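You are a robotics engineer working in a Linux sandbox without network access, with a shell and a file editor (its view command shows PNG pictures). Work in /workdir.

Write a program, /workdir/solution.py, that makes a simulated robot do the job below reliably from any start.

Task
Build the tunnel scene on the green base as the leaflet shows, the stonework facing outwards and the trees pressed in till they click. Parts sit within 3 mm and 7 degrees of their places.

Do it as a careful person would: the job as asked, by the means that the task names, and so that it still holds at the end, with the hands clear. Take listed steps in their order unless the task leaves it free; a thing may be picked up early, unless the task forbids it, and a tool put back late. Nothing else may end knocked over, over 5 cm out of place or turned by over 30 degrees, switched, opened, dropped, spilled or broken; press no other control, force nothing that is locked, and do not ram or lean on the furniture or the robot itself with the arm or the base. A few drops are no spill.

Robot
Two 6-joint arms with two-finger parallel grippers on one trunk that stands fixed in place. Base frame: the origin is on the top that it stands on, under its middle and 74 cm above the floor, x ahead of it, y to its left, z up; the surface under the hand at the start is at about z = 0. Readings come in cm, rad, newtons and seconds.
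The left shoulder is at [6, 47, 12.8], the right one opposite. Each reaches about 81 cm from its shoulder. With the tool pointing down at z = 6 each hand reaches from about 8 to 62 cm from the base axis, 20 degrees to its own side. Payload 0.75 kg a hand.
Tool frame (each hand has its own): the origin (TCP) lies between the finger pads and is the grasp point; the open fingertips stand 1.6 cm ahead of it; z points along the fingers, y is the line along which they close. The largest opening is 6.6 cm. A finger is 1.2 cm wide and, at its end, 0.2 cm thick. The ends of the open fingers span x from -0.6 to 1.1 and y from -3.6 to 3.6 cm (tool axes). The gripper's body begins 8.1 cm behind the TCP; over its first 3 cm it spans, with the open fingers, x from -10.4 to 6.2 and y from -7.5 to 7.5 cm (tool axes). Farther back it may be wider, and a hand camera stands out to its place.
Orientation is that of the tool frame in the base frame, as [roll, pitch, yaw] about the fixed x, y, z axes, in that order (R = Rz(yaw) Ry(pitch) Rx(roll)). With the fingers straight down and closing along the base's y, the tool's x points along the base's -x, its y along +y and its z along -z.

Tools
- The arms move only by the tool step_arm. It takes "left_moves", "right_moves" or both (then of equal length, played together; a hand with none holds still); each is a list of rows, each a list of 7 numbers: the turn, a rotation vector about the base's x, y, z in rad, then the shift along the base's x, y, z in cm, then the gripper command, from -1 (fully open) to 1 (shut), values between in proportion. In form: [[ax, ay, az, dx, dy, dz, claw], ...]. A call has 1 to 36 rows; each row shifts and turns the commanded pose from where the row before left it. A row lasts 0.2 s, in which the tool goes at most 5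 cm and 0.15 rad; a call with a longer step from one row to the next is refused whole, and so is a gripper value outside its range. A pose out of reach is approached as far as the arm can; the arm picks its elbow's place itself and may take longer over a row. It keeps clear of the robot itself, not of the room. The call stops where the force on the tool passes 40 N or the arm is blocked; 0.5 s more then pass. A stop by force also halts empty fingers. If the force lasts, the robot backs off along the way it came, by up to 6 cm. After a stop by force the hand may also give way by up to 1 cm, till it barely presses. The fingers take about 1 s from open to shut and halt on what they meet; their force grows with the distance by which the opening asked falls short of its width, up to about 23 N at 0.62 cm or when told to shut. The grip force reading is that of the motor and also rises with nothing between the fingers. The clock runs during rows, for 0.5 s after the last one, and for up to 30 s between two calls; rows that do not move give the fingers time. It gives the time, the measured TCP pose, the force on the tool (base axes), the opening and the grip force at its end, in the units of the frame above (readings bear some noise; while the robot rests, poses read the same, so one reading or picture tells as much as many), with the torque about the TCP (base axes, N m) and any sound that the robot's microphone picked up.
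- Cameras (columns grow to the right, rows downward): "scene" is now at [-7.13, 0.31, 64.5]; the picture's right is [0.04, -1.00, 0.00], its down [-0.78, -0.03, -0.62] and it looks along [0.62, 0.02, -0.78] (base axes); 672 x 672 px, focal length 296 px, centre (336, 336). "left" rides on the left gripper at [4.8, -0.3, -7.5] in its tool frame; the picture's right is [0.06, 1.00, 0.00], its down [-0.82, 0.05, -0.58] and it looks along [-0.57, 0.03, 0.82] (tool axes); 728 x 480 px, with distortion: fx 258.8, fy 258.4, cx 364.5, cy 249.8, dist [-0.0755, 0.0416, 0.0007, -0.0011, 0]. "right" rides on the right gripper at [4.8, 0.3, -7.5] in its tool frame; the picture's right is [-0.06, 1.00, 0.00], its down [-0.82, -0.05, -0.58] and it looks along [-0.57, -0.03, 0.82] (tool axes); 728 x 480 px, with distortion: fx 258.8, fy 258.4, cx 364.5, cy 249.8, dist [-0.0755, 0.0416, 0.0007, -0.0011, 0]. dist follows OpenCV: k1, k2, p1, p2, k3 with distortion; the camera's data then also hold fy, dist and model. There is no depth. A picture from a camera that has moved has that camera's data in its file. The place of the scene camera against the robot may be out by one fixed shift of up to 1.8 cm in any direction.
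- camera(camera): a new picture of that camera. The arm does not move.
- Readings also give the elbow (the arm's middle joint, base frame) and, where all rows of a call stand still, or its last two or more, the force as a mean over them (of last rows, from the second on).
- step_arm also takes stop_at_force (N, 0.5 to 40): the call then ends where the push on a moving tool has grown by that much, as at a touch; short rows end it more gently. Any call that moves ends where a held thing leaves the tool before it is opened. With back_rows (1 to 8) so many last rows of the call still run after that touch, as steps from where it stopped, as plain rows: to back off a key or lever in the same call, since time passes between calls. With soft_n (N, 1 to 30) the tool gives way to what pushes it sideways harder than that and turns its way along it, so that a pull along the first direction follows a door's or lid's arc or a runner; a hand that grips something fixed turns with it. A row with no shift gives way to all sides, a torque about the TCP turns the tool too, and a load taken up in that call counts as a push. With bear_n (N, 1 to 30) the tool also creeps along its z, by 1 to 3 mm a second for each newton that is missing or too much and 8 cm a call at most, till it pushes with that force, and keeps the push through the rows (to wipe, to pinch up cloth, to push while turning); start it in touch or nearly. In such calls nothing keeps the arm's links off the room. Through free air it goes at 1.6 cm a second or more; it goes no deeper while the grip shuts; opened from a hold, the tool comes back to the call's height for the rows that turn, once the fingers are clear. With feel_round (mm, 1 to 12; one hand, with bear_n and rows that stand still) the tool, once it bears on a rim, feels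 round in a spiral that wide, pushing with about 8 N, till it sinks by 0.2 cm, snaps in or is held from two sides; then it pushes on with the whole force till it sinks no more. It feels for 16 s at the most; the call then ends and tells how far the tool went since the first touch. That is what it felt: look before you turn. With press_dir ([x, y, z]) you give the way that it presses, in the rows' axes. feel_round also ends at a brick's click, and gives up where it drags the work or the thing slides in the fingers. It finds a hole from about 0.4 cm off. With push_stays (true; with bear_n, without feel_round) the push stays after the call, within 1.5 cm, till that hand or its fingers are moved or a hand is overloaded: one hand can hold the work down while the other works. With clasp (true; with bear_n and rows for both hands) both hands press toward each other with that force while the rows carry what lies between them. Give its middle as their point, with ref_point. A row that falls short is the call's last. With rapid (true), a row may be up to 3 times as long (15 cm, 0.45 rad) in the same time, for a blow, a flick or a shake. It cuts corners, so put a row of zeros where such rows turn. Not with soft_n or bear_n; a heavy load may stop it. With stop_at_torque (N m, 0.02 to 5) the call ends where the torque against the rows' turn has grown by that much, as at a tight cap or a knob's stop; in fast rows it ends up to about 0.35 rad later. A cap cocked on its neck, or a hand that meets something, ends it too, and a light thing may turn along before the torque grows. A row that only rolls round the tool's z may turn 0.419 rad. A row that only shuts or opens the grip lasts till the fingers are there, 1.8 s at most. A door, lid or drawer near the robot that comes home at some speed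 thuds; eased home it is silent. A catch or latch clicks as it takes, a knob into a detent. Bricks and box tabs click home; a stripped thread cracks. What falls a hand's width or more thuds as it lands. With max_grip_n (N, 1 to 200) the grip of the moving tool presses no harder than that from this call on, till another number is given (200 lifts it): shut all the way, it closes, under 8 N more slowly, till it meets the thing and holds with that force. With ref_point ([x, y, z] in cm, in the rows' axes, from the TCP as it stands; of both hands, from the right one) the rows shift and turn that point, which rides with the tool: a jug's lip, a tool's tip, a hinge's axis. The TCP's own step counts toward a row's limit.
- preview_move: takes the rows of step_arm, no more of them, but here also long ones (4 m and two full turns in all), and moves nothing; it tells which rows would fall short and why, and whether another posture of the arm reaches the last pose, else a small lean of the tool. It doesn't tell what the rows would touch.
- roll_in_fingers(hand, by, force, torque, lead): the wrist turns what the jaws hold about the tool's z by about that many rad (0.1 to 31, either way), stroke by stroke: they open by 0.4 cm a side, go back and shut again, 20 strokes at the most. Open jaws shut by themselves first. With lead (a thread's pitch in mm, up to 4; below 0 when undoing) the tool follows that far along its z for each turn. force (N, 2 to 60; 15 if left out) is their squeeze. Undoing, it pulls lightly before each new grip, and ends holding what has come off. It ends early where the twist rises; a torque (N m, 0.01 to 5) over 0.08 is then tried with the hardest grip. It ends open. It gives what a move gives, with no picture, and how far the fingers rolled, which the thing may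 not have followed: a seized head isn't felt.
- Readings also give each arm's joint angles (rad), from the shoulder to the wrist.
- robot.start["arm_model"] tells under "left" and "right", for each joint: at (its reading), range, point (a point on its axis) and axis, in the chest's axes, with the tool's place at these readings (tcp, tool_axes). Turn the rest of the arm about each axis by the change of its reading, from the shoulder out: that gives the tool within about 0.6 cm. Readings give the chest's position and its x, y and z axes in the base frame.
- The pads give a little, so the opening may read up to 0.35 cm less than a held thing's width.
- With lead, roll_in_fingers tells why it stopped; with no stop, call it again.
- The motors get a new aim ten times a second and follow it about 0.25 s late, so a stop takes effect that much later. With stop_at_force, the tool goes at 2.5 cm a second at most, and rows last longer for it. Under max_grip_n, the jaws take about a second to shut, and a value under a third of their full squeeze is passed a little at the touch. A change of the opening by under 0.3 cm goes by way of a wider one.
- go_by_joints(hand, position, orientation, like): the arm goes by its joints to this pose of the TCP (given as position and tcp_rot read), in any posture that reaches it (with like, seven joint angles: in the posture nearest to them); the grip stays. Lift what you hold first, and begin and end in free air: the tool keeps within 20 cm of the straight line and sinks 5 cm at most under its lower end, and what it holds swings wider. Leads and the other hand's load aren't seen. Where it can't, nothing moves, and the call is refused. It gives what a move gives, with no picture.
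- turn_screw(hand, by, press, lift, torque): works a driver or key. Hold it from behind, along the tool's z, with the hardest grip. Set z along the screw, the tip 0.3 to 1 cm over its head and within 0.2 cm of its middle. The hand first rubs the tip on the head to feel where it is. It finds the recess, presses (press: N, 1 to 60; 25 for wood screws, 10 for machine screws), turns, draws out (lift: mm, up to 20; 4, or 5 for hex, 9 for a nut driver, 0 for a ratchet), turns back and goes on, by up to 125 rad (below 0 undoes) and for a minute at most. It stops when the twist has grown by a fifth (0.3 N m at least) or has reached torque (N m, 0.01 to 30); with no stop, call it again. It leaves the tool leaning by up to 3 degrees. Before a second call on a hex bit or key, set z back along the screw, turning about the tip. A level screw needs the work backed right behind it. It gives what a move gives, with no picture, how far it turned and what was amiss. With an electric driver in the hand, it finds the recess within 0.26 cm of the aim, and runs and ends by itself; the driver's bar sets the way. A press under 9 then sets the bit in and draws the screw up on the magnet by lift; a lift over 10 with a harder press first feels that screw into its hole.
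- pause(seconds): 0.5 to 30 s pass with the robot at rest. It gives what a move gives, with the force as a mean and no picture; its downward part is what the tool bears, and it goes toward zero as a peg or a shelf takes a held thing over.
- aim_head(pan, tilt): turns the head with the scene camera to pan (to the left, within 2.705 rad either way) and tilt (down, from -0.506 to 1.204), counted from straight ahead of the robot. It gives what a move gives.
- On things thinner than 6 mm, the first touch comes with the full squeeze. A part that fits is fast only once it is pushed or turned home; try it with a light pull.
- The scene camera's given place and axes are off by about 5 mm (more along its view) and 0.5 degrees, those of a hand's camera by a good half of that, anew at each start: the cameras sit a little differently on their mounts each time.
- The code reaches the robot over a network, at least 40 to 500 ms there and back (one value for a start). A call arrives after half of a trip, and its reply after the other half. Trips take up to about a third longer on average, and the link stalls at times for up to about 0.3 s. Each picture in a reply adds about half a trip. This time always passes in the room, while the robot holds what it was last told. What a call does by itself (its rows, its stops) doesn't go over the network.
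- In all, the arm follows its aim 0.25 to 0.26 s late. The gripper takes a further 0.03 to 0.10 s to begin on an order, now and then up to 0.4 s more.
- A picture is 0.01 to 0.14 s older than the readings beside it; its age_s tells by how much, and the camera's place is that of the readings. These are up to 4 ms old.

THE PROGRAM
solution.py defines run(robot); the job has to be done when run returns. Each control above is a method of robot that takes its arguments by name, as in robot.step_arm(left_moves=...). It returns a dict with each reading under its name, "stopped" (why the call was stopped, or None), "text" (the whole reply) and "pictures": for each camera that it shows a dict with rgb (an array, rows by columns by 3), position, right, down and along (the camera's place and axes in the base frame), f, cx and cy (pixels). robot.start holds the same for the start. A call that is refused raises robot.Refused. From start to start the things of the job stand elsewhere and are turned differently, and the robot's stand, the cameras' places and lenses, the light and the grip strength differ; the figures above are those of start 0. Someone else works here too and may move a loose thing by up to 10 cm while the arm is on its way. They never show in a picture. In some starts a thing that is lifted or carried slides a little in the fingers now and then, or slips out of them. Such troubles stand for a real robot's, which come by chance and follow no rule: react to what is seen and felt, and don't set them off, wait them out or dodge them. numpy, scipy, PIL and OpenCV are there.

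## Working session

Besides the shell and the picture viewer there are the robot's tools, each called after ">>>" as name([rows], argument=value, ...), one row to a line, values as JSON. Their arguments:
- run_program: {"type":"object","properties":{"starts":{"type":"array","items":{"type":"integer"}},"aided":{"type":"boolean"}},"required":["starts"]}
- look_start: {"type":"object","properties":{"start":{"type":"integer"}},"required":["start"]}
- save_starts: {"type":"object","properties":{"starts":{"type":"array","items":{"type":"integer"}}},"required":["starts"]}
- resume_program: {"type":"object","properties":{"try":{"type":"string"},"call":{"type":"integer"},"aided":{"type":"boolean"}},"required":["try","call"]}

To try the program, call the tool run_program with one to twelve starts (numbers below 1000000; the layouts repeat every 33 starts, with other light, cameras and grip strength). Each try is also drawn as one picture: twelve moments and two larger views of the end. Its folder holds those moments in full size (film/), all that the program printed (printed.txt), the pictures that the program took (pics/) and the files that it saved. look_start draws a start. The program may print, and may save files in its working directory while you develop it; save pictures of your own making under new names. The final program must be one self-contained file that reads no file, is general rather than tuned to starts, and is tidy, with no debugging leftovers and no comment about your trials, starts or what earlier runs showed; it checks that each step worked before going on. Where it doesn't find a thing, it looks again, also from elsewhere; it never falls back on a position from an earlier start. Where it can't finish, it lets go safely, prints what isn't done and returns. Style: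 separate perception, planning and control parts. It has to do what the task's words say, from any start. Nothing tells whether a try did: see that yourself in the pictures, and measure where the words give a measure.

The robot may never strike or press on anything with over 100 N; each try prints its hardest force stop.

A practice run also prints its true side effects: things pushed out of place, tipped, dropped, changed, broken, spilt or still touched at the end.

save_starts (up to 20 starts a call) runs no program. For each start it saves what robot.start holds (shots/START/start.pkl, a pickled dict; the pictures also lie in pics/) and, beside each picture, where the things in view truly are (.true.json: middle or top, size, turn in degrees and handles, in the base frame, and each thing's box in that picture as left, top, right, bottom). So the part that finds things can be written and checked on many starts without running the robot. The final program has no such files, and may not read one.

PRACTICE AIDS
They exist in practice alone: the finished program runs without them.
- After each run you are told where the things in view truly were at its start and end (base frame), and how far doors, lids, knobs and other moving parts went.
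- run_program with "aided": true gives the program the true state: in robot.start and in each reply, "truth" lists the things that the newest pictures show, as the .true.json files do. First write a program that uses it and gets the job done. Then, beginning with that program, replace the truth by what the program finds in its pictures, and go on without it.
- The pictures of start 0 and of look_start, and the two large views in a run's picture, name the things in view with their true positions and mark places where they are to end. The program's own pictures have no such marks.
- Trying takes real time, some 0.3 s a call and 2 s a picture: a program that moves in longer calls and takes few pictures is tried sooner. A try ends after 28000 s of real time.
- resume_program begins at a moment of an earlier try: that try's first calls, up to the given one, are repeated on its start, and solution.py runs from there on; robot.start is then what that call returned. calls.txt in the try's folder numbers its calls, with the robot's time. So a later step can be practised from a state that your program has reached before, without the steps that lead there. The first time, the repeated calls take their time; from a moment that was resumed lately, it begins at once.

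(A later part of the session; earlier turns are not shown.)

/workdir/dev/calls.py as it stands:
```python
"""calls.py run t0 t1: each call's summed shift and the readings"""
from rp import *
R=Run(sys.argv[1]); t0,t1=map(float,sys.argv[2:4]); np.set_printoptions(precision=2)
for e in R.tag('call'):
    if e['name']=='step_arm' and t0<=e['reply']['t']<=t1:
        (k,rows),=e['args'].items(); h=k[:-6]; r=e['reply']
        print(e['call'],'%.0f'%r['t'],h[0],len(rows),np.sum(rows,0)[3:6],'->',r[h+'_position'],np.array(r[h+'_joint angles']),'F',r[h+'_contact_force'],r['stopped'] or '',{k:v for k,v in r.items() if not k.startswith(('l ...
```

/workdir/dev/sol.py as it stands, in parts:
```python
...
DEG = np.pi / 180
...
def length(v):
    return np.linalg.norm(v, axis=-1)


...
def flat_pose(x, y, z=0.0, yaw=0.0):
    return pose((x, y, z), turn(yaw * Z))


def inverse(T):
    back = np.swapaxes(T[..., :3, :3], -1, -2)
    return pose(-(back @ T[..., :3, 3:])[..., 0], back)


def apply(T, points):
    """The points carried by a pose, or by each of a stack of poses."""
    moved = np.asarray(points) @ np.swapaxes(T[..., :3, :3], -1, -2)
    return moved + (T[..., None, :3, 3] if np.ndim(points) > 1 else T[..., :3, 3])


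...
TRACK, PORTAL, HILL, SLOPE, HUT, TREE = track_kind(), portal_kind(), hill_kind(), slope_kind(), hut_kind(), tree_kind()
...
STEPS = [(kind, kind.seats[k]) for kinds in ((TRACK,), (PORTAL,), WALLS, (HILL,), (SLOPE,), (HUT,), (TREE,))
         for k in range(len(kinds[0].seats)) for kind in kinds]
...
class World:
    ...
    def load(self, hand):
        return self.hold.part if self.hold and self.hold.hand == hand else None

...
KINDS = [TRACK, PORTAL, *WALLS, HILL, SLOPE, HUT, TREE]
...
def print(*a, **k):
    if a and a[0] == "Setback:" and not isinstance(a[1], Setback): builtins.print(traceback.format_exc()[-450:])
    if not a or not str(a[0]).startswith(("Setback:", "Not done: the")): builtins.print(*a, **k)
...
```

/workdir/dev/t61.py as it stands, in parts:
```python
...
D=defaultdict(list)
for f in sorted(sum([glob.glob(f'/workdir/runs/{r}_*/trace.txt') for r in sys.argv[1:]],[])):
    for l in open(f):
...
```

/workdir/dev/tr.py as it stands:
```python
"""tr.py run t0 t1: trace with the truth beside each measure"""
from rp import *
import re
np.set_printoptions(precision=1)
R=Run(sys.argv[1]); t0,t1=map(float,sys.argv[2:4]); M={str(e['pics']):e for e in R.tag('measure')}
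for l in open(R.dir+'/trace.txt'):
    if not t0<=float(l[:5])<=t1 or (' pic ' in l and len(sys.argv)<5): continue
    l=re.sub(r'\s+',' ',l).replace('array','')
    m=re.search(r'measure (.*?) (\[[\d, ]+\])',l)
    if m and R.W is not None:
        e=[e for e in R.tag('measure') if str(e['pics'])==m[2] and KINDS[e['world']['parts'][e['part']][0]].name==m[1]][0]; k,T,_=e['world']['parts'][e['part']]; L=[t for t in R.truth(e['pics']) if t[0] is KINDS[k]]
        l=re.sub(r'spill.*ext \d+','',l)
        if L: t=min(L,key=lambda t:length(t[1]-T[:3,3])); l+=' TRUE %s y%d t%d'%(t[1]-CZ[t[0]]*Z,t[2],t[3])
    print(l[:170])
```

>>> run_program(starts=[218,219,221,222,225,226,227,228,230,220,217,223], aided=true)

```text
start 218: the program ran to its end; ended at 1436 s after 736 calls; force stops 0; side effects: none; picture: runs/025_start218/film.png
truly, at the start (base frame, cm): scenic base middle [39.5, 9.5, 2.2], turned -91.0 degrees; double track middle [23.6, 9.7, 2.3], turned -91.0 degrees; painted portal middle [48.7, 33.9, 5.3], turned -91.0 degrees; painted left-hand wall middle [38.7, 38.0, 3.8], turned -91.0 degrees; painted right-hand wall middle [38.6, 30.0, 3.8], turned -91.0 degrees; grassy slope middle [14.9, -16.1, 3.5], turned -26.0 degrees; double track middle [23.3, -14.3, 2.3], turned -91.0 degrees; painted portal middle [43.7, 34.0, 5.3], turned -91.0 degrees; painted left-hand wall middle [33.7, 38.1, 3.8], turned -91.0 degrees; painted right-hand wall middle [33.6, 30.1, 3.8], turned -91.0 degrees; grassy slope middle [13.5, -3.6, 3.5], turned -166.0 degrees; hollow hill middle [44.2, -11.6, 5.9], turned -91.0 degrees; lineside hut middle [37.1, -23.0, 2.5], turned -39.0 degrees; model tree middle [14.2, 36.3, 3.5], turned 77.0 degrees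; model tree middle [41.5, 43.9, 3.5], turned 84.0 degrees; model tree middle [22.8, 22.7, 2.4], turned 137.0 degrees
truly, at the end (base frame, cm): scenic base middle [39.5, 9.5, 2.2], turned -91.0 degrees; double track middle [39.6, 17.0, 3.5], turned -91.0 degrees; painted portal middle [39.5, 12.9, 6.3], turned 179.0 degrees; painted right-hand wall middle [32.0, 13.0, 4.8], turned 179.0 degrees; grassy slope middle [31.8, 9.6, 6.1], turned -91.0 degrees; double track middle [39.4, 2.1, 3.5], turned 89.0 degrees; painted portal middle [39.4, 6.1, 6.3], turned -1.0 degrees; painted left-hand wall middle [31.9, 6.2, 4.8], turned -1.0 degrees; painted right-hand wall middle [47.1, 6.0, 4.8], turned -1.0 degrees; grassy slope middle [47.2, 9.4, 6.1], turned 89.0 degrees; hollow hill middle [39.5, 9.5, 7.3], turned -91.0 degrees; lineside hut middle [33.2, -0.9, 4.4], turned -91.0 degrees; model tree middle [47.1, 20.9, 6.0], turned 152.0 degrees; model tree middle [47.2, -2.6, 6.0], turned 12.0 degrees; model tree middle [32.6, 20.1, 6.0], turned -17.0 degrees; scenery work board middle [35.9, 9.5, 1.2], turned -91.0 degrees
VERDICT OK 0
1 setbacks t 1436 cpu 129 mem 164 pics 209

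start 219: the program ran to its end; ended at 1494 s after 710 calls; force stops 0; side effects: none; picture: runs/025_start219/film.png
truly, at the start (base frame, cm): scenic base middle [29.1, -0.5, 2.2], turned -90.0 degrees; double track middle [13.2, -0.5, 2.3], turned -90.0 degrees; painted portal middle [38.0, 24.0, 5.3], turned -90.0 degrees; painted left-hand wall middle [28.0, 28.0, 3.8], turned -90.0 degrees; painted right-hand wall middle [28.0, 20.0, 3.8], turned -90.0 degrees; grassy slope middle [5.3, -14.5, 3.5], turned -41.0 degrees; double track middle [13.2, -24.5, 2.3], turned -90.0 degrees; painted portal middle [33.0, 24.0, 5.3], turned -90.0 degrees; painted left-hand wall middle [23.0, 28.0, 3.8], turned -90.0 degrees; painted right-hand wall middle [23.0, 20.0, 3.8], turned -90.0 degrees; grassy slope middle [33.1, -31.4, 4.6], turned 6.0 degrees; hollow hill middle [26.1, -22.2, 5.9], turned -95.0 degrees; lineside hut middle [39.9, -35.0, 1.9], turned -57.0 degrees; model tree middle [43.7, 28.7, 3.5], turned 76.0 degrees; model tree middle [6.7, 26.3, 3.5], turned -123.0 degrees; model tree middle [9.3, 31.2, 3.5], turned -16.0 degrees
truly, at the end (base frame, cm): scenic base middle [29.1, -0.5, 2.2], turned -90.0 degrees; double track middle [29.0, 7.0, 3.5], turned -90.0 degrees; painted portal middle [29.1, 2.9, 6.3], turned -180.0 degrees; painted left-hand wall middle [21.5, -3.9, 4.8], turned 0.0 degrees; painted right-hand wall middle [36.6, -3.8, 4.8], turned 0.0 degrees; grassy slope middle [36.8, -0.4, 6.1], turned 90.0 degrees; double track middle [29.1, -7.9, 3.5], turned -90.0 degrees; painted portal middle [29.1, -3.8, 6.3], turned 0.0 degrees; painted left-hand wall middle [36.6, 3.0, 4.8], turned -180.0 degrees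; painted right-hand wall middle [21.5, 3.0, 4.8], turned -180.0 degrees; grassy slope middle [21.4, -0.4, 6.1], turned -90.0 degrees; hollow hill middle [29.1, -0.4, 7.3], turned -90.0 degrees; lineside hut middle [22.9, -11.0, 4.4], turned -90.0 degrees; model tree middle [36.9, -12.4, 6.0], turned 63.0 degrees; model tree middle [36.5, 11.0, 6.0], turned -70.0 degrees; model tree middle [22.1, 10.0, 6.0], turned -3.0 degrees
VERDICT OK 0
0 setbacks t 1493 cpu 121 mem 161 pics 202

start 221: the program ran to its end; ended at 1472 s after 788 calls; force stops 0; side effects: none; picture: runs/025_start221/film.png
truly, at the start (base frame, cm): scenic base middle [34.1, -0.5, 2.2], turned -90.0 degrees; double track middle [18.2, -0.5, 2.3], turned -90.0 degrees; painted portal middle [43.0, 24.0, 5.3], turned -90.0 degrees; painted left-hand wall middle [33.0, 28.0, 3.8], turned -90.0 degrees; painted right-hand wall middle [33.0, 20.0, 3.8], turned -90.0 degrees; grassy slope middle [28.5, -27.0, 4.6], turned -104.0 degrees; double track middle [18.2, -24.5, 2.3], turned -90.0 degrees; painted portal middle [38.0, 24.0, 5.3], turned -90.0 degrees; painted left-hand wall middle [28.0, 28.0, 3.8], turned -90.0 degrees; painted right-hand wall middle [28.0, 20.0, 3.8], turned -90.0 degrees; grassy slope middle [31.5, -37.5, 3.5], turned 2.0 degrees; hollow hill middle [39.0, -21.5, 5.9], turned -90.0 degrees; lineside hut middle [41.7, -31.0, 2.5], turned 100.0 degrees; model tree middle [10.8, 2.3, 3.5], turned 81.0 degrees; model tree middle [33.8, 36.5, 3.5], turned 131.0 degrees; model tree middle [19.8, 35.5, 3.5], turned 78.0 degrees
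truly, at the end (base frame, cm): scenic base middle [34.1, -0.5, 2.2], turned -90.0 degrees; double track middle [34.1, 7.0, 3.5], turned -90.0 degrees; painted portal middle [34.1, 2.9, 6.3], turned -180.0 degrees; painted left-hand wall middle [26.5, -3.9, 4.8], turned 1.0 degrees; painted right-hand wall middle [26.5, 2.9, 4.8], turned -180.0 degrees; grassy slope middle [41.8, -0.5, 6.1], turned 90.0 degrees; double track middle [34.1, -7.9, 3.5], turned -90.0 degrees; painted portal middle [34.1, -3.9, 6.3], turned 0.0 degrees; painted left-hand wall middle [41.7, 2.9, 4.8], turned 180.0 degrees; painted right-hand wall middle [41.7, -3.9, 4.8], turned 0.0 degrees; grassy slope middle [26.4, -0.5, 6.1], turned -90.0 degrees; hollow hill middle [34.1, -0.5, 7.3], turned -90.0 degrees; lineside hut middle [27.8, -11.0, 4.4], turned -90.0 degrees; model tree middle [41.9, -12.5, 6.0], turned 67.0 degrees; model tree middle [27.1, 10.0, 6.0], turned 97.0 degrees; model tree middle [41.6, 11.0, 6.0], turned 66.0 degrees
VERDICT OK 0
2 setbacks t 1472 cpu 134 mem 161 pics 210

start 222: the program ran to its end; ended at 1736 s after 832 calls; force stops 0; side effects: none; picture: runs/025_start222/film.png
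truly, at the start (base frame, cm): scenic base middle [39.1, 9.5, 2.2], turned -90.0 degrees; double track middle [23.2, 9.5, 2.3], turned -90.0 degrees; painted portal middle [48.0, 34.0, 5.3], turned -90.0 degrees; painted left-hand wall middle [38.0, 38.0, 3.8], turned -90.0 degrees; painted right-hand wall middle [38.0, 30.0, 3.8], turned -90.0 degrees; grassy slope middle [44.2, -20.1, 4.6], turned 98.0 degrees; double track middle [23.2, -14.5, 2.3], turned -90.0 degrees; painted portal middle [43.0, 34.0, 5.3], turned -90.0 degrees; painted left-hand wall middle [33.0, 38.0, 3.8], turned -90.0 degrees; painted right-hand wall middle [33.0, 30.0, 3.8], turned -90.0 degrees; grassy slope middle [36.7, -28.4, 3.5], turned -154.0 degrees; hollow hill middle [44.0, -11.5, 5.9], turned -90.0 degrees; lineside hut middle [32.7, -18.6, 2.5], turned -145.0 degrees; model tree middle [20.9, 26.6, 2.4], turned -126.0 degrees; model tree middle [37.2, 45.8, 3.5], turned 175.0 degrees; model tree middle [14.6, 16.9, 3.5], turned -20.0 degrees
truly, at the end (base frame, cm): scenic base middle [39.1, 9.5, 2.2], turned -90.0 degrees; double track middle [39.1, 17.0, 3.5], turned -90.0 degrees; painted portal middle [39.1, 13.0, 6.3], turned -180.0 degrees; painted right-hand wall middle [31.5, 13.0, 4.8], turned 180.0 degrees; grassy slope middle [31.4, 9.5, 6.1], turned -90.0 degrees; double track middle [39.1, 2.1, 3.5], turned -90.0 degrees; painted portal middle [39.1, 6.2, 6.3], turned 0.0 degrees; painted left-hand wall middle [31.5, 6.1, 4.8], turned 0.0 degrees; painted right-hand wall middle [46.6, 6.1, 4.8], turned 0.0 degrees; grassy slope middle [46.8, 9.6, 6.1], turned 90.0 degrees; hollow hill middle [39.1, 9.6, 7.3], turned -90.0 degrees; lineside hut middle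 [32.9, -0.9, 4.4], turned -90.0 degrees; model tree middle [46.9, -2.5, 6.0], turned -165.0 degrees; model tree middle [46.6, 21.0, 6.0], turned 153.0 degrees; model tree middle [32.1, 20.0, 6.0], turned 34.0 degrees; scenery work board middle [35.5, 9.5, 1.2], turned -90.0 degrees
VERDICT OK 0
0 setbacks t 1734 cpu 129 mem 161 pics 223

start 225: the program ran to its end; ended at 1533 s after 797 calls; force stops 0; side effects: none; picture: runs/025_start225/film.png
truly, at the start (base frame, cm): scenic base middle [39.1, -0.5, 2.2], turned -90.0 degrees; double track middle [23.2, -0.5, 2.3], turned -90.0 degrees; painted portal middle [48.0, 24.0, 5.3], turned -90.0 degrees; painted left-hand wall middle [38.0, 28.0, 3.8], turned -90.0 degrees; painted right-hand wall middle [38.0, 20.0, 3.8], turned -90.0 degrees; grassy slope middle [35.6, -39.2, 3.5], turned -152.0 degrees; double track middle [23.2, -24.5, 2.3], turned -90.0 degrees; painted portal middle [43.0, 24.0, 5.3], turned -90.0 degrees; painted left-hand wall middle [33.0, 28.0, 3.8], turned -90.0 degrees; painted right-hand wall middle [33.0, 20.0, 3.8], turned -90.0 degrees; grassy slope middle [31.4, -23.7, 4.6], turned -15.0 degrees; hollow hill middle [44.0, -21.5, 5.9], turned -90.0 degrees; lineside hut middle [25.5, -37.3, 1.4], turned 85.0 degrees; model tree middle [22.1, 39.1, 3.5], turned 156.0 degrees; model tree middle [14.3, 20.5, 3.5], turned -159.0 degrees; model tree middle [22.0, 13.8, 2.4], turned -97.0 degrees
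truly, at the end (base frame, cm): scenic base middle [39.1, -0.5, 2.2], turned -90.0 degrees; double track middle [39.1, 6.9, 3.5], turned -90.0 degrees; painted portal middle [39.1, 2.9, 6.3], turned -180.0 degrees; painted left-hand wall middle [31.5, -4.0, 4.8], turned 0.0 degrees; painted right-hand wall middle [31.4, 2.9, 4.8], turned -180.0 degrees; grassy slope middle [31.4, -0.5, 6.1], turned -89.0 degrees; double track middle [39.1, -7.9, 3.5], turned -90.0 degrees; painted portal middle [39.0, -3.9, 6.3], turned 0.0 degrees; painted left-hand wall middle [46.7, 2.9, 4.8], turned -180.0 degrees; painted right-hand wall middle [46.7, -3.9, 4.8], turned 0.0 degrees; grassy slope middle [46.8, -0.5, 6.1], turned 90.0 degrees; hollow hill middle [39.1, -0.5, 7.3], turned -90.0 degrees; lineside hut middle [32.9, -11.0, 4.4], turned -90.0 degrees; model tree middle [46.5, 11.0, 6.0], turned 128.0 degrees; model tree middle [46.9, -12.5, 6.0], turned 121.0 degrees; model tree middle [32.0, 10.0, 6.0], turned 105.0 degrees
VERDICT OK 0
1 setbacks t 1532 cpu 143 mem 156 pics 223

start 226: the program ran to its end; ended at 1362 s after 758 calls; force stops 0; side effects: none; picture: runs/025_start226/film.png
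truly, at the start (base frame, cm): scenic base middle [34.1, 4.5, 2.2], turned -90.0 degrees; double track middle [18.2, 4.5, 2.3], turned -90.0 degrees; painted portal middle [43.0, 29.0, 5.3], turned -90.0 degrees; painted left-hand wall middle [33.0, 33.0, 3.8], turned -90.0 degrees; painted right-hand wall middle [33.0, 25.0, 3.8], turned -90.0 degrees; grassy slope middle [40.0, -33.6, 3.5], turned -95.0 degrees; double track middle [18.2, -19.5, 2.3], turned -90.0 degrees; painted portal middle [38.0, 29.0, 5.3], turned -90.0 degrees; painted left-hand wall middle [28.0, 33.0, 3.8], turned -90.0 degrees; painted right-hand wall middle [28.0, 25.0, 3.8], turned -90.0 degrees; grassy slope middle [11.3, -13.7, 3.5], turned -2.0 degrees; hollow hill middle [39.0, -16.5, 5.9], turned -90.0 degrees; lineside hut middle [47.5, -24.5, 1.4], turned -127.0 degrees; model tree middle [35.9, 40.2, 3.5], turned 147.0 degrees; model tree middle [24.9, 38.9, 3.5], turned 24.0 degrees; model tree middle [12.2, 13.3, 3.5], turned -59.0 degrees
truly, at the end (base frame, cm): scenic base middle [34.1, 4.5, 2.2], turned -90.0 degrees; double track middle [34.1, 11.9, 3.5], turned -90.0 degrees; painted portal middle [34.1, 7.8, 6.3], turned 180.0 degrees; painted left-hand wall middle [41.6, 7.9, 4.8], turned 180.0 degrees; painted right-hand wall middle [26.4, 7.9, 4.8], turned -180.0 degrees; grassy slope middle [26.4, 4.5, 6.1], turned -89.0 degrees; double track middle [34.0, -3.0, 3.5], turned -90.0 degrees; painted portal middle [34.0, 1.1, 6.3], turned 0.0 degrees; painted left-hand wall middle [26.5, 1.1, 4.8], turned 0.0 degrees; painted right-hand wall middle [41.7, 1.1, 4.8], turned 0.0 degrees; grassy slope middle [41.7, 4.5, 6.1], turned 90.0 degrees; hollow hill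 middle [34.1, 4.5, 7.3], turned -90.0 degrees; lineside hut middle [27.9, -6.0, 4.4], turned -90.0 degrees; model tree middle [27.1, 15.0, 6.0], turned 101.0 degrees; model tree middle [41.6, 16.0, 6.0], turned 12.0 degrees; model tree middle [41.8, -7.5, 6.0], turned -97.0 degrees
VERDICT OK 0
1 setbacks t 1361 cpu 122 mem 157 pics 207

start 227: the program ran to its end; ended at 1631 s after 791 calls; force stops 0; side effects: none; picture: runs/025_start227/film.png
truly, at the start (base frame, cm): scenic base middle [29.1, -0.5, 2.2], turned -90.0 degrees; double track middle [13.2, -0.5, 2.3], turned -90.0 degrees; painted portal middle [38.0, 24.0, 5.3], turned -90.0 degrees; painted left-hand wall middle [28.0, 28.0, 3.8], turned -90.0 degrees; painted right-hand wall middle [28.0, 20.0, 3.8], turned -90.0 degrees; grassy slope middle [20.7, -38.8, 3.5], turned -155.0 degrees; double track middle [13.2, -24.5, 2.3], turned -90.0 degrees; painted portal middle [33.0, 24.0, 5.3], turned -90.0 degrees; painted left-hand wall middle [23.0, 28.0, 3.8], turned -90.0 degrees; painted right-hand wall middle [23.0, 20.0, 3.8], turned -90.0 degrees; grassy slope middle [20.8, -21.8, 4.6], turned -79.0 degrees; hollow hill middle [40.4, -36.2, 5.3], turned 173.0 degrees; lineside hut middle [30.9, -25.3, 2.5], turned 51.0 degrees; model tree middle [8.4, 18.1, 3.5], turned 53.0 degrees; model tree middle [17.9, 36.3, 1.3], turned -40.0 degrees; model tree middle [6.6, 9.3, 3.5], turned 159.0 degrees
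truly, at the end (base frame, cm): scenic base middle [29.1, -0.5, 2.2], turned -90.0 degrees; double track middle [29.1, -7.9, 3.5], turned -90.0 degrees; painted portal middle [29.1, 2.9, 6.3], turned 180.0 degrees; painted left-hand wall middle [21.5, -3.9, 4.8], turned 0.0 degrees; painted right-hand wall middle [36.6, -3.9, 4.8], turned 0.0 degrees; grassy slope middle [21.4, -0.5, 6.1], turned -90.0 degrees; double track middle [29.1, 7.0, 3.5], turned 90.0 degrees; painted portal middle [29.1, -3.9, 6.3], turned 0.0 degrees; painted left-hand wall middle [36.7, 2.9, 4.8], turned 180.0 degrees; painted right-hand wall middle [21.5, 3.0, 4.8], turned -180.0 degrees; grassy slope middle [36.8, -0.5, 6.1], turned 90.0 degrees; hollow hill middle [29.1, -0.5, 7.3], turned -90.0 degrees; lineside hut middle [22.9, -11.0, 4.4], turned -90.0 degrees; model tree middle [36.6, 11.0, 6.0], turned 93.0 degrees; model tree middle [22.1, 10.0, 6.0], turned 133.0 degrees; model tree middle [36.9, -12.5, 6.0], turned 110.0 degrees
VERDICT OK 0
1 setbacks t 1630 cpu 147 mem 162 pics 220

start 228: the program ran to its end; ended at 1687 s after 848 calls; force stops 0; side effects: none; picture: runs/025_start228/film.png
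truly, at the start (base frame, cm): scenic base middle [29.1, -0.5, 2.2], turned -90.0 degrees; double track middle [13.2, -0.5, 2.3], turned -90.0 degrees; painted portal middle [38.0, 24.0, 5.3], turned -90.0 degrees; painted left-hand wall middle [28.0, 28.0, 3.8], turned -90.0 degrees; painted right-hand wall middle [28.0, 20.0, 3.8], turned -90.0 degrees; grassy slope middle [5.1, -26.7, 3.5], turned -154.0 degrees; double track middle [13.2, -24.5, 2.3], turned -90.0 degrees; painted portal middle [33.0, 24.0, 5.3], turned -90.0 degrees; painted left-hand wall middle [23.0, 28.0, 3.8], turned -90.0 degrees; painted right-hand wall middle [23.0, 20.0, 3.8], turned -90.0 degrees; grassy slope middle [35.0, -37.4, 3.5], turned -168.0 degrees; hollow hill middle [21.1, -38.7, 4.8], turned -94.0 degrees; lineside hut middle [28.9, -23.2, 2.5], turned 167.0 degrees; model tree middle [40.3, 35.2, 1.3], turned -17.0 degrees; model tree middle [17.1, 39.3, 3.5], turned -56.0 degrees; model tree middle [9.1, 13.9, 3.5], turned -85.0 degrees
truly, at the end (base frame, cm): scenic base middle [29.1, -0.5, 2.2], turned -90.0 degrees; double track middle [29.1, 6.9, 3.5], turned -90.0 degrees; painted portal middle [29.1, 3.1, 6.3], turned 180.0 degrees; painted left-hand wall middle [21.5, -3.9, 4.8], turned 0.0 degrees; painted right-hand wall middle [36.7, -3.9, 4.8], turned 0.0 degrees; grassy slope middle [21.3, -0.5, 6.1], turned -90.0 degrees; double track middle [29.1, -7.9, 3.5], turned -90.0 degrees; painted portal middle [29.1, -3.9, 6.3], turned 0.0 degrees; painted left-hand wall middle [36.6, 2.9, 4.8], turned 180.0 degrees; painted right-hand wall middle [21.5, 2.9, 4.8], turned 180.0 degrees; grassy slope middle [36.8, -0.5, 6.1], turned 90.0 degrees; hollow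 hill middle [29.1, -0.5, 7.3], turned -90.0 degrees; lineside hut middle [22.9, -11.0, 4.4], turned -90.0 degrees; model tree middle [22.1, 10.0, 6.0], turned -109.0 degrees; model tree middle [36.6, 11.0, 6.0], turned 9.0 degrees; model tree middle [36.9, -12.5, 6.0], turned -128.0 degrees
VERDICT OK 0
3 setbacks t 1686 cpu 149 mem 156 pics 228

start 230: the program ran to its end; ended at 1457 s after 770 calls; force stops 0; side effects: none; picture: runs/025_start230/film.png
truly, at the start (base frame, cm): scenic base middle [34.1, -0.5, 2.2], turned -90.0 degrees; double track middle [18.2, -0.5, 2.3], turned -90.0 degrees; painted portal middle [43.0, 24.0, 5.3], turned -90.0 degrees; painted left-hand wall middle [33.0, 28.0, 3.8], turned -90.0 degrees; painted right-hand wall middle [33.0, 20.0, 3.8], turned -90.0 degrees; grassy slope middle [10.5, -2.9, 3.5], turned 94.0 degrees; double track middle [18.2, -24.5, 2.3], turned -90.0 degrees; painted portal middle [38.0, 24.0, 5.3], turned -90.0 degrees; painted left-hand wall middle [28.0, 28.0, 3.8], turned -90.0 degrees; painted right-hand wall middle [28.0, 20.0, 3.8], turned -90.0 degrees; grassy slope middle [32.9, -28.8, 4.6], turned 79.0 degrees; hollow hill middle [42.3, -39.4, 4.8], turned 27.0 degrees; lineside hut middle [31.8, -19.0, 2.5], turned 116.0 degrees; model tree middle [12.5, 20.2, 3.5], turned -103.0 degrees; model tree middle [17.3, 12.8, 2.4], turned 63.0 degrees; model tree middle [12.0, 30.9, 3.5], turned 75.0 degrees
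truly, at the end (base frame, cm): scenic base middle [34.1, -0.5, 2.2], turned -90.0 degrees; double track middle [34.1, 7.0, 3.5], turned -90.0 degrees; painted portal middle [34.1, 2.9, 6.3], turned -180.0 degrees; painted left-hand wall middle [26.4, -3.9, 4.8], turned 0.0 degrees; painted right-hand wall middle [26.5, 2.9, 4.8], turned -180.0 degrees; grassy slope middle [26.4, -0.5, 6.1], turned -89.0 degrees; double track middle [34.1, -8.0, 3.5], turned -90.0 degrees; painted portal middle [34.1, -3.9, 6.3], turned 0.0 degrees; painted left-hand wall middle [41.7, 2.9, 4.8], turned 180.0 degrees; painted right-hand wall middle [41.7, -3.9, 4.8], turned 0.0 degrees; grassy slope middle [41.8, -0.5, 6.1], turned 90.0 degrees; hollow hill middle [34.1, -0.5, 7.3], turned -90.0 degrees; lineside hut middle [27.9, -11.0, 4.4], turned -90.0 degrees; model tree middle [41.8, -12.5, 6.0], turned -128.0 degrees; model tree middle [27.1, 10.0, 6.0], turned 104.0 degrees; model tree middle [41.6, 11.0, 6.0], turned 94.0 degrees
VERDICT OK 0
1 setbacks t 1456 cpu 125 mem 159 pics 210

start 220: the program ran to its end; ended at 1544 s after 780 calls; force stops 0; side effects: none; picture: runs/025_start220/film.png
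truly, at the start (base frame, cm): scenic base middle [29.1, 4.5, 2.2], turned -90.0 degrees; double track middle [13.2, 4.5, 2.3], turned -90.0 degrees; painted portal middle [38.0, 29.0, 5.3], turned -90.0 degrees; painted left-hand wall middle [28.0, 33.0, 3.8], turned -90.0 degrees; painted right-hand wall middle [28.0, 25.0, 3.8], turned -90.0 degrees; grassy slope middle [30.2, -15.2, 4.6], turned 167.0 degrees; double track middle [13.2, -19.5, 2.3], turned -90.0 degrees; painted portal middle [33.0, 29.0, 5.3], turned -90.0 degrees; painted left-hand wall middle [23.0, 33.0, 3.8], turned -90.0 degrees; painted right-hand wall middle [23.0, 25.0, 3.8], turned -90.0 degrees; grassy slope middle [27.8, -26.6, 4.6], turned -8.0 degrees; hollow hill middle [3.8, -17.8, 4.8], turned -123.0 degrees; lineside hut middle [21.0, -22.5, 2.5], turned -21.0 degrees; model tree middle [6.6, 28.0, 3.5], turned -10.0 degrees; model tree middle [17.9, 38.8, 3.5], turned -165.0 degrees; model tree middle [18.4, 44.2, 3.5], turned 91.0 degrees
truly, at the end (base frame, cm): scenic base middle [29.1, 4.5, 2.2], turned -90.0 degrees; double track middle [29.0, 12.0, 3.5], turned -90.0 degrees; painted portal middle [29.1, 7.9, 6.3], turned 180.0 degrees; painted left-hand wall middle [36.7, 8.0, 4.8], turned -180.0 degrees; painted right-hand wall middle [21.5, 8.0, 4.8], turned -180.0 degrees; grassy slope middle [36.8, 4.6, 6.1], turned 90.0 degrees; double track middle [29.1, -2.9, 3.5], turned -90.0 degrees; painted portal middle [29.1, 1.2, 6.3], turned 0.0 degrees; painted left-hand wall middle [21.4, 1.2, 4.8], turned 0.0 degrees; painted right-hand wall middle [36.7, 1.1, 4.8], turned 1.0 degrees; grassy slope middle [21.3, 4.6, 6.1], turned -90.0 degrees; hollow hill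 middle [29.1, 4.6, 7.3], turned -90.0 degrees; lineside hut middle [22.8, -6.0, 4.4], turned -90.0 degrees; model tree middle [36.9, -7.5, 6.0], turned 92.0 degrees; model tree middle [36.6, 16.0, 6.0], turned 154.0 degrees; model tree middle [22.1, 15.0, 6.0], turned 131.0 degrees
VERDICT OK 0
1 setbacks t 1543 cpu 142 mem 158 pics 215

start 217: the program ran to its end; ended at 1834 s after 846 calls; force stops 0; side effects: none; picture: runs/025_start217/film.png
truly, at the start (base frame, cm): scenic base middle [39.1, -0.5, 2.2], turned -90.0 degrees; double track middle [23.2, -0.5, 2.3], turned -90.0 degrees; painted portal middle [48.0, 24.0, 5.3], turned -90.0 degrees; painted left-hand wall middle [38.0, 28.0, 3.8], turned -90.0 degrees; painted right-hand wall middle [38.0, 20.0, 3.8], turned -90.0 degrees; grassy slope middle [26.4, -38.1, 3.5], turned -99.0 degrees; double track middle [23.2, -24.5, 2.3], turned -90.0 degrees; painted portal middle [43.0, 24.0, 5.3], turned -90.0 degrees; painted left-hand wall middle [33.0, 28.0, 3.8], turned -90.0 degrees; painted right-hand wall middle [33.0, 20.0, 3.8], turned -90.0 degrees; grassy slope middle [36.6, -30.6, 4.6], turned 134.0 degrees; hollow hill middle [44.0, -21.5, 5.9], turned -90.0 degrees; lineside hut middle [53.9, -30.5, 1.2], turned -56.0 degrees; model tree middle [33.4, 36.2, 3.5], turned -53.0 degrees; model tree middle [25.0, 29.5, 5.0], turned -140.0 degrees; model tree middle [22.4, 15.3, 2.4], turned -111.0 degrees
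truly, at the end (base frame, cm): scenic base middle [39.1, -0.5, 2.2], turned -90.0 degrees; double track middle [39.1, 7.0, 3.5], turned -90.0 degrees; painted portal middle [39.1, 2.9, 6.3], turned -180.0 degrees; painted left-hand wall middle [31.5, -3.9, 4.8], turned 0.0 degrees; painted right-hand wall middle [31.5, 2.9, 4.8], turned -180.0 degrees; grassy slope middle [31.4, -0.5, 6.1], turned -90.0 degrees; double track middle [39.1, -7.9, 3.5], turned -90.0 degrees; painted portal middle [39.1, -3.9, 6.3], turned 0.0 degrees; grassy slope middle [46.8, -0.5, 6.1], turned 90.0 degrees; hollow hill middle [39.1, -0.5, 7.3], turned -90.0 degrees; lineside hut middle [32.9, -11.0, 4.4], turned -90.0 degrees; model tree middle [46.6, 11.0, 6.0], turned -74.0 degrees; model tree middle [46.9, -12.5, 6.0], turned -165.0 degrees; model tree middle [32.1, 10.0, 6.0], turned 106.0 degrees; red lead middle [32.1, 62.4, 0.2]; yellow lead middle [36.9, 60.7, 0.2]
VERDICT OK 0
1 setbacks t 1832 cpu 133 mem 159 pics 229

start 223: the program ran to its end; ended at 1991 s after 882 calls; force stops 0; side effects: none; picture: runs/025_start223/film.png
truly, at the start (base frame, cm): scenic base middle [34.1, -0.5, 2.2], turned -90.0 degrees; double track middle [18.2, -0.5, 2.3], turned -90.0 degrees; painted portal middle [43.0, 24.0, 5.3], turned -90.0 degrees; painted left-hand wall middle [33.0, 28.0, 3.8], turned -90.0 degrees; painted right-hand wall middle [33.0, 20.0, 3.8], turned -90.0 degrees; grassy slope middle [38.7, -27.8, 4.6], turned 12.0 degrees; double track middle [18.2, -24.5, 2.3], turned -90.0 degrees; painted portal middle [38.0, 24.0, 5.3], turned -90.0 degrees; painted left-hand wall middle [28.0, 28.0, 3.8], turned -90.0 degrees; painted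 right-hand wall middle [28.0, 20.0, 3.8], turned -90.0 degrees; grassy slope middle [23.9, -37.6, 3.5], turned -149.0 degrees; hollow hill middle [36.1, -38.9, 4.8], turned 104.0 degrees; lineside hut middle [25.5, -27.2, 2.5], turned 114.0 degrees; model tree middle [13.9, 36.5, 1.3], turned -88.0 degrees; model tree middle [14.4, 17.7, 1.7], turned -137.0 degrees; model tree middle [24.0, 51.8, 1.3], turned 151.0 degrees
truly, at the end (base frame, cm): scenic base middle [34.1, -0.5, 2.2], turned -90.0 degrees; double track middle [34.1, 6.9, 3.5], turned -90.0 degrees; painted portal middle [34.1, 2.9, 6.3], turned 180.0 degrees; painted left-hand wall middle [26.5, -3.9, 4.8], turned 0.0 degrees; painted right-hand wall middle [26.5, 3.0, 4.8], turned 180.0 degrees; grassy slope middle [26.4, -0.5, 6.1], turned -90.0 degrees; double track middle [34.1, -7.9, 3.5], turned -90.0 degrees; painted portal middle [34.1, -3.9, 6.3], turned 0.0 degrees; painted left-hand wall middle [41.7, 2.9, 4.8], turned 179.0 degrees; painted right-hand wall middle [41.7, -3.9, 4.8], turned 0.0 degrees; grassy slope middle [41.8, -0.5, 6.1], turned 90.0 degrees; hollow hill middle [34.1, -0.5, 7.3], turned -90.0 degrees; lineside hut middle [27.9, -11.0, 4.4], turned -90.0 degrees; model tree middle [41.9, -12.5, 6.0], turned -163.0 degrees; model tree middle [41.6, 11.0, 6.0], turned 61.0 degrees; model tree middle [27.1, 10.0, 6.0], turned -15.0 degrees
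VERDICT OK 0
2 setbacks t 1989 cpu 155 mem 160 pics 243
```

```bash
cd /workdir/dev && cp ../solution.py /tmp/dev025.py && cat ../src/*.py > ../snap/v025.py && grep -h -E "SETBACK|!! pop|STRAIGHTEN|ABANDON|LOSE" -H ../runs/025_start*/trace.txt | sed 's#../runs/025_start##; s#/trace.txt##' | cut -c1-130; cat > t71.py <<'E'
import pickle,glob,sys
from sol import *
for run in sys.argv[1:]:
  for f in sorted(glob.glob('../runs/%s_start*/log.pkl'%run)):
    L=pickle.load(open(f,'rb'))
    cams=[e for e in L if e['tag']=='call' and e['name']=='camera'][-3:]
    things={}
    for e in cams:
        for t in e['reply'].get('truth',[]): things[t['name'],tuple(t['centre'])]=t
    b=[t for t in things.values() if "base" in t["name"]][0]; W = inverse(flat_pose(*b["centre"][:2], b["centre"][2] + 1.1, b["yaw"] * DEG)); out=[]
    for kind, seat in STEPS:
        cz = dict(zip(KINDS, (0.5, 3.0, 1.5, 1.5, 4.0, 2.75, 1.35, 2.7)))[kind]; per = 360 / kind.symmetry
        c = [(length(apply(W, t["centre"]) - apply(seat, cz * Z)), t["tilt"], abs((t["yaw"] - b["yaw"] - np.arctan2(seat[1, 0], seat[0, 0]) / DEG + per / 2) % per - per / 2) * (kind is not TREE)) for t in things.values() if kind.name in t["name"]]
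        d,tilt,yaw=min(c,default=(99,0,0))
        if d>0.15 or tilt>1.5 or yaw>1.5: out.append("%s %.2f t%.0f y%.0f"%(kind.name,d,tilt,yaw))
    builtins.print(f.split('/')[2],out)
E
./py t71.py 024 025
```

```text
217:  191 SETBACK stopped in row 9 (left hand): the held thing left the tool; the commanded pose is now the measured one 
217:  193 LOSE track
218:  353 SETBACK the portal has slipped in the fingers 
219:  228 LOSE slope
219:  916 STRAIGHTEN portal [-3.41 -0.    0.02] [-0.16  0.    0.99] call 434
220:  369 STRAIGHTEN portal [3.4  0.01 0.01] [ 0.19 -0.04  0.98] call 179
220:  938 STRAIGHTEN portal [3.41 0.01 0.02] [0.15 0.   0.99] call 469
220: 1299 SETBACK the tree has met something on its way in 
221: 1271 SETBACK the right arm hasn't got to where it was sent t: 1270.9 left_position: [41.73, 9.72, 10.51] left_tcp_rot: [3.098
221: 1272 SETBACK the right arm hasn't got to where it was sent t: 1272.0 left_position: [41.73, 9.71, 10.51] left_tcp_rot: [3.098
221: 1339 STRAIGHTEN portal [3.41 0.01 0.02] [ 0.17 -0.    0.99] call 724
222:  417 STRAIGHTEN portal [ 3.42 -0.01  0.01] [ 0.16 -0.04  0.99] call 190
222:  464 STRAIGHTEN portal [ 3.41 -0.01  0.01] [0.14 0.   0.99] call 209
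223:  532 STRAIGHTEN portal [-3.4  -0.    0.01] [-0.14  0.    0.99] call 226
223: 1106 SETBACK the hill has met something on its way in 
223: 1146 SETBACK the hill has met something on its way in 
223: 1246 STRAIGHTEN portal [-3.41 -0.    0.02] [-0.13  0.01  0.99] call 554
223: 1712    !! pop None
225:  768 STRAIGHTEN portal [ 3.42 -0.01  0.02] [ 0.13 -0.    0.99] call 389
225:  995 STRAIGHTEN portal [-3.39 -0.01  0.02] [-0.17  0.    0.99] call 510
225: 1233 SETBACK the hut has shifted 
226: 1157 SETBACK the right arm hasn't got to where it was sent t: 1157.2 left_position: [41.93, 15.39, 10.39] left_tcp_rot: [3.07
226: 1181    !! pop None
227: 1017 LOSE slope
227: 1017 SETBACK the slope is not where it should be 
228:  869 SETBACK the hill has met something on its way in 
228:  904 SETBACK the hill has met something on its way in 
228:  937 SETBACK the hill has met something on its way in 
228: 1007 STRAIGHTEN portal [-3.4  -0.    0.02] [ 0.2  -0.01  0.98] call 503
230:  250 LOSE slope
230:  287 SETBACK stopped in row 15 (right hand): the held thing left the tool; the commanded pose is now the measured one 
230:  288 LOSE track
024_start200 []
024_start201 []
024_start202 []
024_start204 ['portal 0.22 t2 y0']
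024_start206 ['portal 0.20 t2 y0']
024_start207 []
024_start208 []
024_start209 []
024_start212 []
024_start214 []
024_start215 []
024_start216 []
025_start217 []
025_start218 []
025_start219 []
025_start220 ['left-hand wall 0.16 t0 y0', 'slope 0.15 t0 y0']
025_start221 []
025_start222 []
025_start223 []
025_start225 []
025_start226 []
025_start227 []
025_start228 ['portal 0.20 t3 y0']
025_start230 []
```

```bash
cd /workdir/dev && ./py tr.py 025_221 1245 1345 | cut -c1-220 | grep -v " pic " | head -50; ./py calls.py 025_221 1262 1280 | cut -c1-150; cat t58.py | head -40
```

```text
 1249 grip right 6.6 6.6 
 1249 plan tree [-11.5 7.5] ('left', 0, 'from', ([-36.05, -14.28, -2.42]), 'to', ([-11.48, 7.53, 0.01]), 'tilt 0', 'call', 677) 
 1251 grip left 4.05 4.1 
 1254 measure tree [182] agr 0.80 sup 0.89  [ 0. -0.01 -0. 0.07 -0.05 -0.01]  TRUE [-36.  -14.3  -2.5] y168 t0
 1256 trim 1 [-0.02 -0.04 -0.04 -0.04 0.01 0.02] 
 1260 trim 1 [-0.03 0.02 -0.02 0.02 0.07 0.18] 
 1261 grip left 0 2.45 
 1271 SETBACK the right arm hasn't got to where it was sent t: 1270.9 left_position: [41.73, 9.72, 10.51] left_tcp_rot: [3.098, 0.06, 2.368] left_contact_force: [1.3, -2.
 1271 plan tree [-11.5 7.5] ('left', 0, 'from', ([-36.05, -14.29, -2.42]), 'to', ([-11.48, 7.53, 0.01]), 'tilt 0', 'call', 687) 
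 1272 SETBACK the right arm hasn't got to where it was sent t: 1272.0 left_position: [41.73, 9.71, 10.51] left_tcp_rot: [3.098, 0.06, 2.368] left_contact_force: [1.3, -2.
 1272 plan tree [-11.5 7.5] ('left', 0, 'from', ([-36.05, -14.29, -2.42]), 'to', ([-11.48, 7.53, 0.01]), 'tilt 0', 'call', 688) 
 1284 measure tree [183, 184] agr 0.83 sup 0.85  [ 0.05 0.01 0.04 0.13 -0.19 0.01]  TRUE [-11.4   7.4   2.7] y156 t0
 1288 trim 2 [ 0.05 0. -0.09 -0.09 -0.29 0.11] 
 1293 lower 3 [-0.05 -0.16 -0.15] [-3.6, 3.1, -1.8] 
 1293 measure tree [185, 186] agr 0.81 sup 0.81  [ 0.02 -0. 0.03 0.01 -0.12 0. ]  TRUE [-11.5   7.4   1.1] y156 t1
 1300 trim 4 [ 0.02 0.04 -0.06 -0.01 -0.15 0.13] 
 1302 !! snap None 
 1304 press 3.5 [ 0. -0.01 0.03] 
 1307 grip left 2.25 2.49 
 1308 grip left 2.6 2.63 
 1310 grip left 2.95 2.93 
 1311 grip left 4.05 4.03 
 1314 measure tree [187, 188] agr 0.84 sup 0.84  [ 0. -0.01 0.01 0.08 -0.06 0.01]  TRUE [-11.5   7.5   0. ] y156 t0
 1314 inspect 
 1322 measure slope [189, 190] agr 0.69 sup 0.12  [0.01 0.01 0.01 0.16 0.07 0.06]  TRUE [0.  7.7 0. ] y180 t0
 1322 measure slope [189, 190] agr 0.74 sup 0.77  [ 0. -0.01 0.02 -0.17 -0.03 0.07]  TRUE [0.  7.7 0. ] y180 t0
 1322 measure track [189, 190] agr 0.74 sup 0.88  [ 0. 0.02 -0.01 -0.17 -0.01 -0.03]  TRUE [ 7.4  0.  -0.3] y0 t0
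 1322 measure hill [189, 190] agr 0.56 sup 0.63  [-0.01 0.01 -0.01 -0.07 -0.05 -0.03]  TRUE [0. 0. 0.] y0 t0
 1322 measure hut [189, 190] agr 0.79 sup 0.83  [ 0.03 -0.04 -0.01 0.29 0.18 0.09]  TRUE [10.5 -6.3 -0.2] y0 t0
 1322 measure tree [189, 190] agr 0.72 sup 0.68  [-0. 0. 0.02 -0.2 -0.15 -0.03]  TRUE [12.   7.8  0. ] y157 t0
 1322 measure track [189, 190] agr 0.76 sup 0.88  [-0.01 -0.01 -0.03 -0.22 0.01 -0.06]  TRUE [ 7.4  0.  -0.3] y0 t0
 1322 measure portal [189, 190] agr 0.64 sup 0.82  [ 0.01 0. -0.05 -0.07 0.13 -0.48]  TRUE [-3.4  0.   0. ] y-90 t0
 1322 measure portal [189, 190] agr 0.64 sup 0.78  [-0.27 0.2 -0.12 1.56 9.36 -2.02]  TRUE [-3.4  0.   0. ] y-90 t0
 1322 measure left-hand wall [189, 190] agr 0.82 sup 0.80  [ 0.04 -0.03 -0.03 0.22 0.05 0.15]  TRUE [ 3.4 -7.6  0. ] y91 t0
 1322 measure right-hand wall [189, 190] agr 0.88 sup 0.68  [-0.05 -0.04 -0.03 -0.08 -0.17 -0.19]  TRUE [-3.4 -7.6  0. ] y-90 t0
 1322 measure right-hand wall [189, 190] agr 0.60 sup 0.60  [ 0.02 0.02 0. -0.19 0.01 -0.14]  TRUE [-3.4 -7.6  0. ] y-90 t0
 1322 measure left-hand wall [189, 190] agr 0.76 sup 0.89  [-0.02 0.02 -0. -0.08 -0.07 0.02]  TRUE [ 3.4 -7.6  0. ] y91 t0
 1322 measure tree [189, 190] none None  TRUE [12.   7.8  0. ] y157 t0
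 1322 EXAMINE portal 
 1333 grip left 6.6 6.6 
 1339 measure portal [191, 192] agr 0.67 sup 0.79  [-0.07 0.02 -0.01 0.06 9.59 -0.24]  TRUE [3.9 0.  0. ] y90 t8
 1339 STRAIGHTEN portal [3.41 0.01 0.02] [ 0.17 -0. 0.99] call 724 
 1342 grip right 0 0.0 
685 1263 l 7 [ 0.05 -0.04  2.2 ] -> [20.17, 34.5, 7.53] [ 0.76 -0.47  0.    2.56 -0.04  1.   -0.06] F [0.1, 2.2, -0.3]  {"left joints allow a turn abo
686 1267 l 17 [ 21.6  -24.79   4.04] -> [41.73, 9.71, 10.5] [ 0.82  0.56  0.    1.17 -0.05  1.36  0.06] F [1.9, -3.0, -0.3]  {"left joints allow a tur
687 1271 r 21 [ 1.91 52.58 -9.8 ] -> [31.08, 8.63, 25.88] [ 1.29  0.49  0.    0.96 -0.51  1.07  2.04] F [-3.8, -12.6, -4.9]  {'right hand out of reach
688 1272 r 22 [ -3.96 -49.39  -1.26] -> [31.09, 8.67, 26.08] [ 1.29  0.49  0.    0.96 -0.51  1.07  2.04] F [-3.2, -12.6, -5.2]  {'right hand out of re
689 1276 r 18 [ -3.97 -49.42  -1.46] -> [27.0, -40.44, 25.71] [ 0.3  -0.46  0.    1.92 -0.    1.68  0.3 ] F [-0.7, 1.1, 0.5]  {"right joints allow a t
690 1279 l 11 [-0.17 -0.08 -0.02] -> [41.39, 9.72, 10.35] [ 0.83  0.56  0.    1.18 -0.04  1.36 -0.47] F [-4.7, 4.8, -1.6]  {"left joints allow a turn 
"""portal releases: lean in hand, tool offset through the release, outcome"""
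from rp import *
for R in runs(sys.argv[1]):
    M=[(i,e) for i,e in enumerate(R.log) if e['tag']=='measure']
    for (i,e),(j,f) in zip(M,M[1:]):
        if not(e['world']['hold'] and not f['world']['hold'] and e['result'] and f['result']): continue
        w=R.world(e['world']); h=w.hold
        if h.part.kind is not PORTAL: continue
        B=inverse(w.calibration.base()); T=B@e['result']['pose']; x=3.4*np.sign(T[0,3]); out=[]
        tool=B@w.tool(h.hand); p0=[c for c in R.log[:i] if c['tag']=='call' and c['name']=='step_arm'][-1]['reply'][h.hand+'_position']; pad=apply(tool,(PAD_X,0,1.4))
        for c in R.log[i:j]:
            if c['tag']=='call' and c['name']=='step_arm':
                d=np.subtract(c['reply'][h.hand+'_position'],p0); out.append('%+.2f,%+.2f/%.1f'%(pad[0]-x-d[1],d[2],c['reply'][h.hand+'_opening']))
        print(R.name[4:],'t%.0f'%e['t'],'%+.0f'%x,'foot %+.2f z %+.2f lean %+.1f tool %+.1f pad %+.2f'%(T[0,3]-x,T[2,3],T[0,2]/DEG,-tool[0,2]/DEG,pad[0]-x),*out,'=> %+.1f'%((B@f['result']['pose'])[0,2]/DEG))
```

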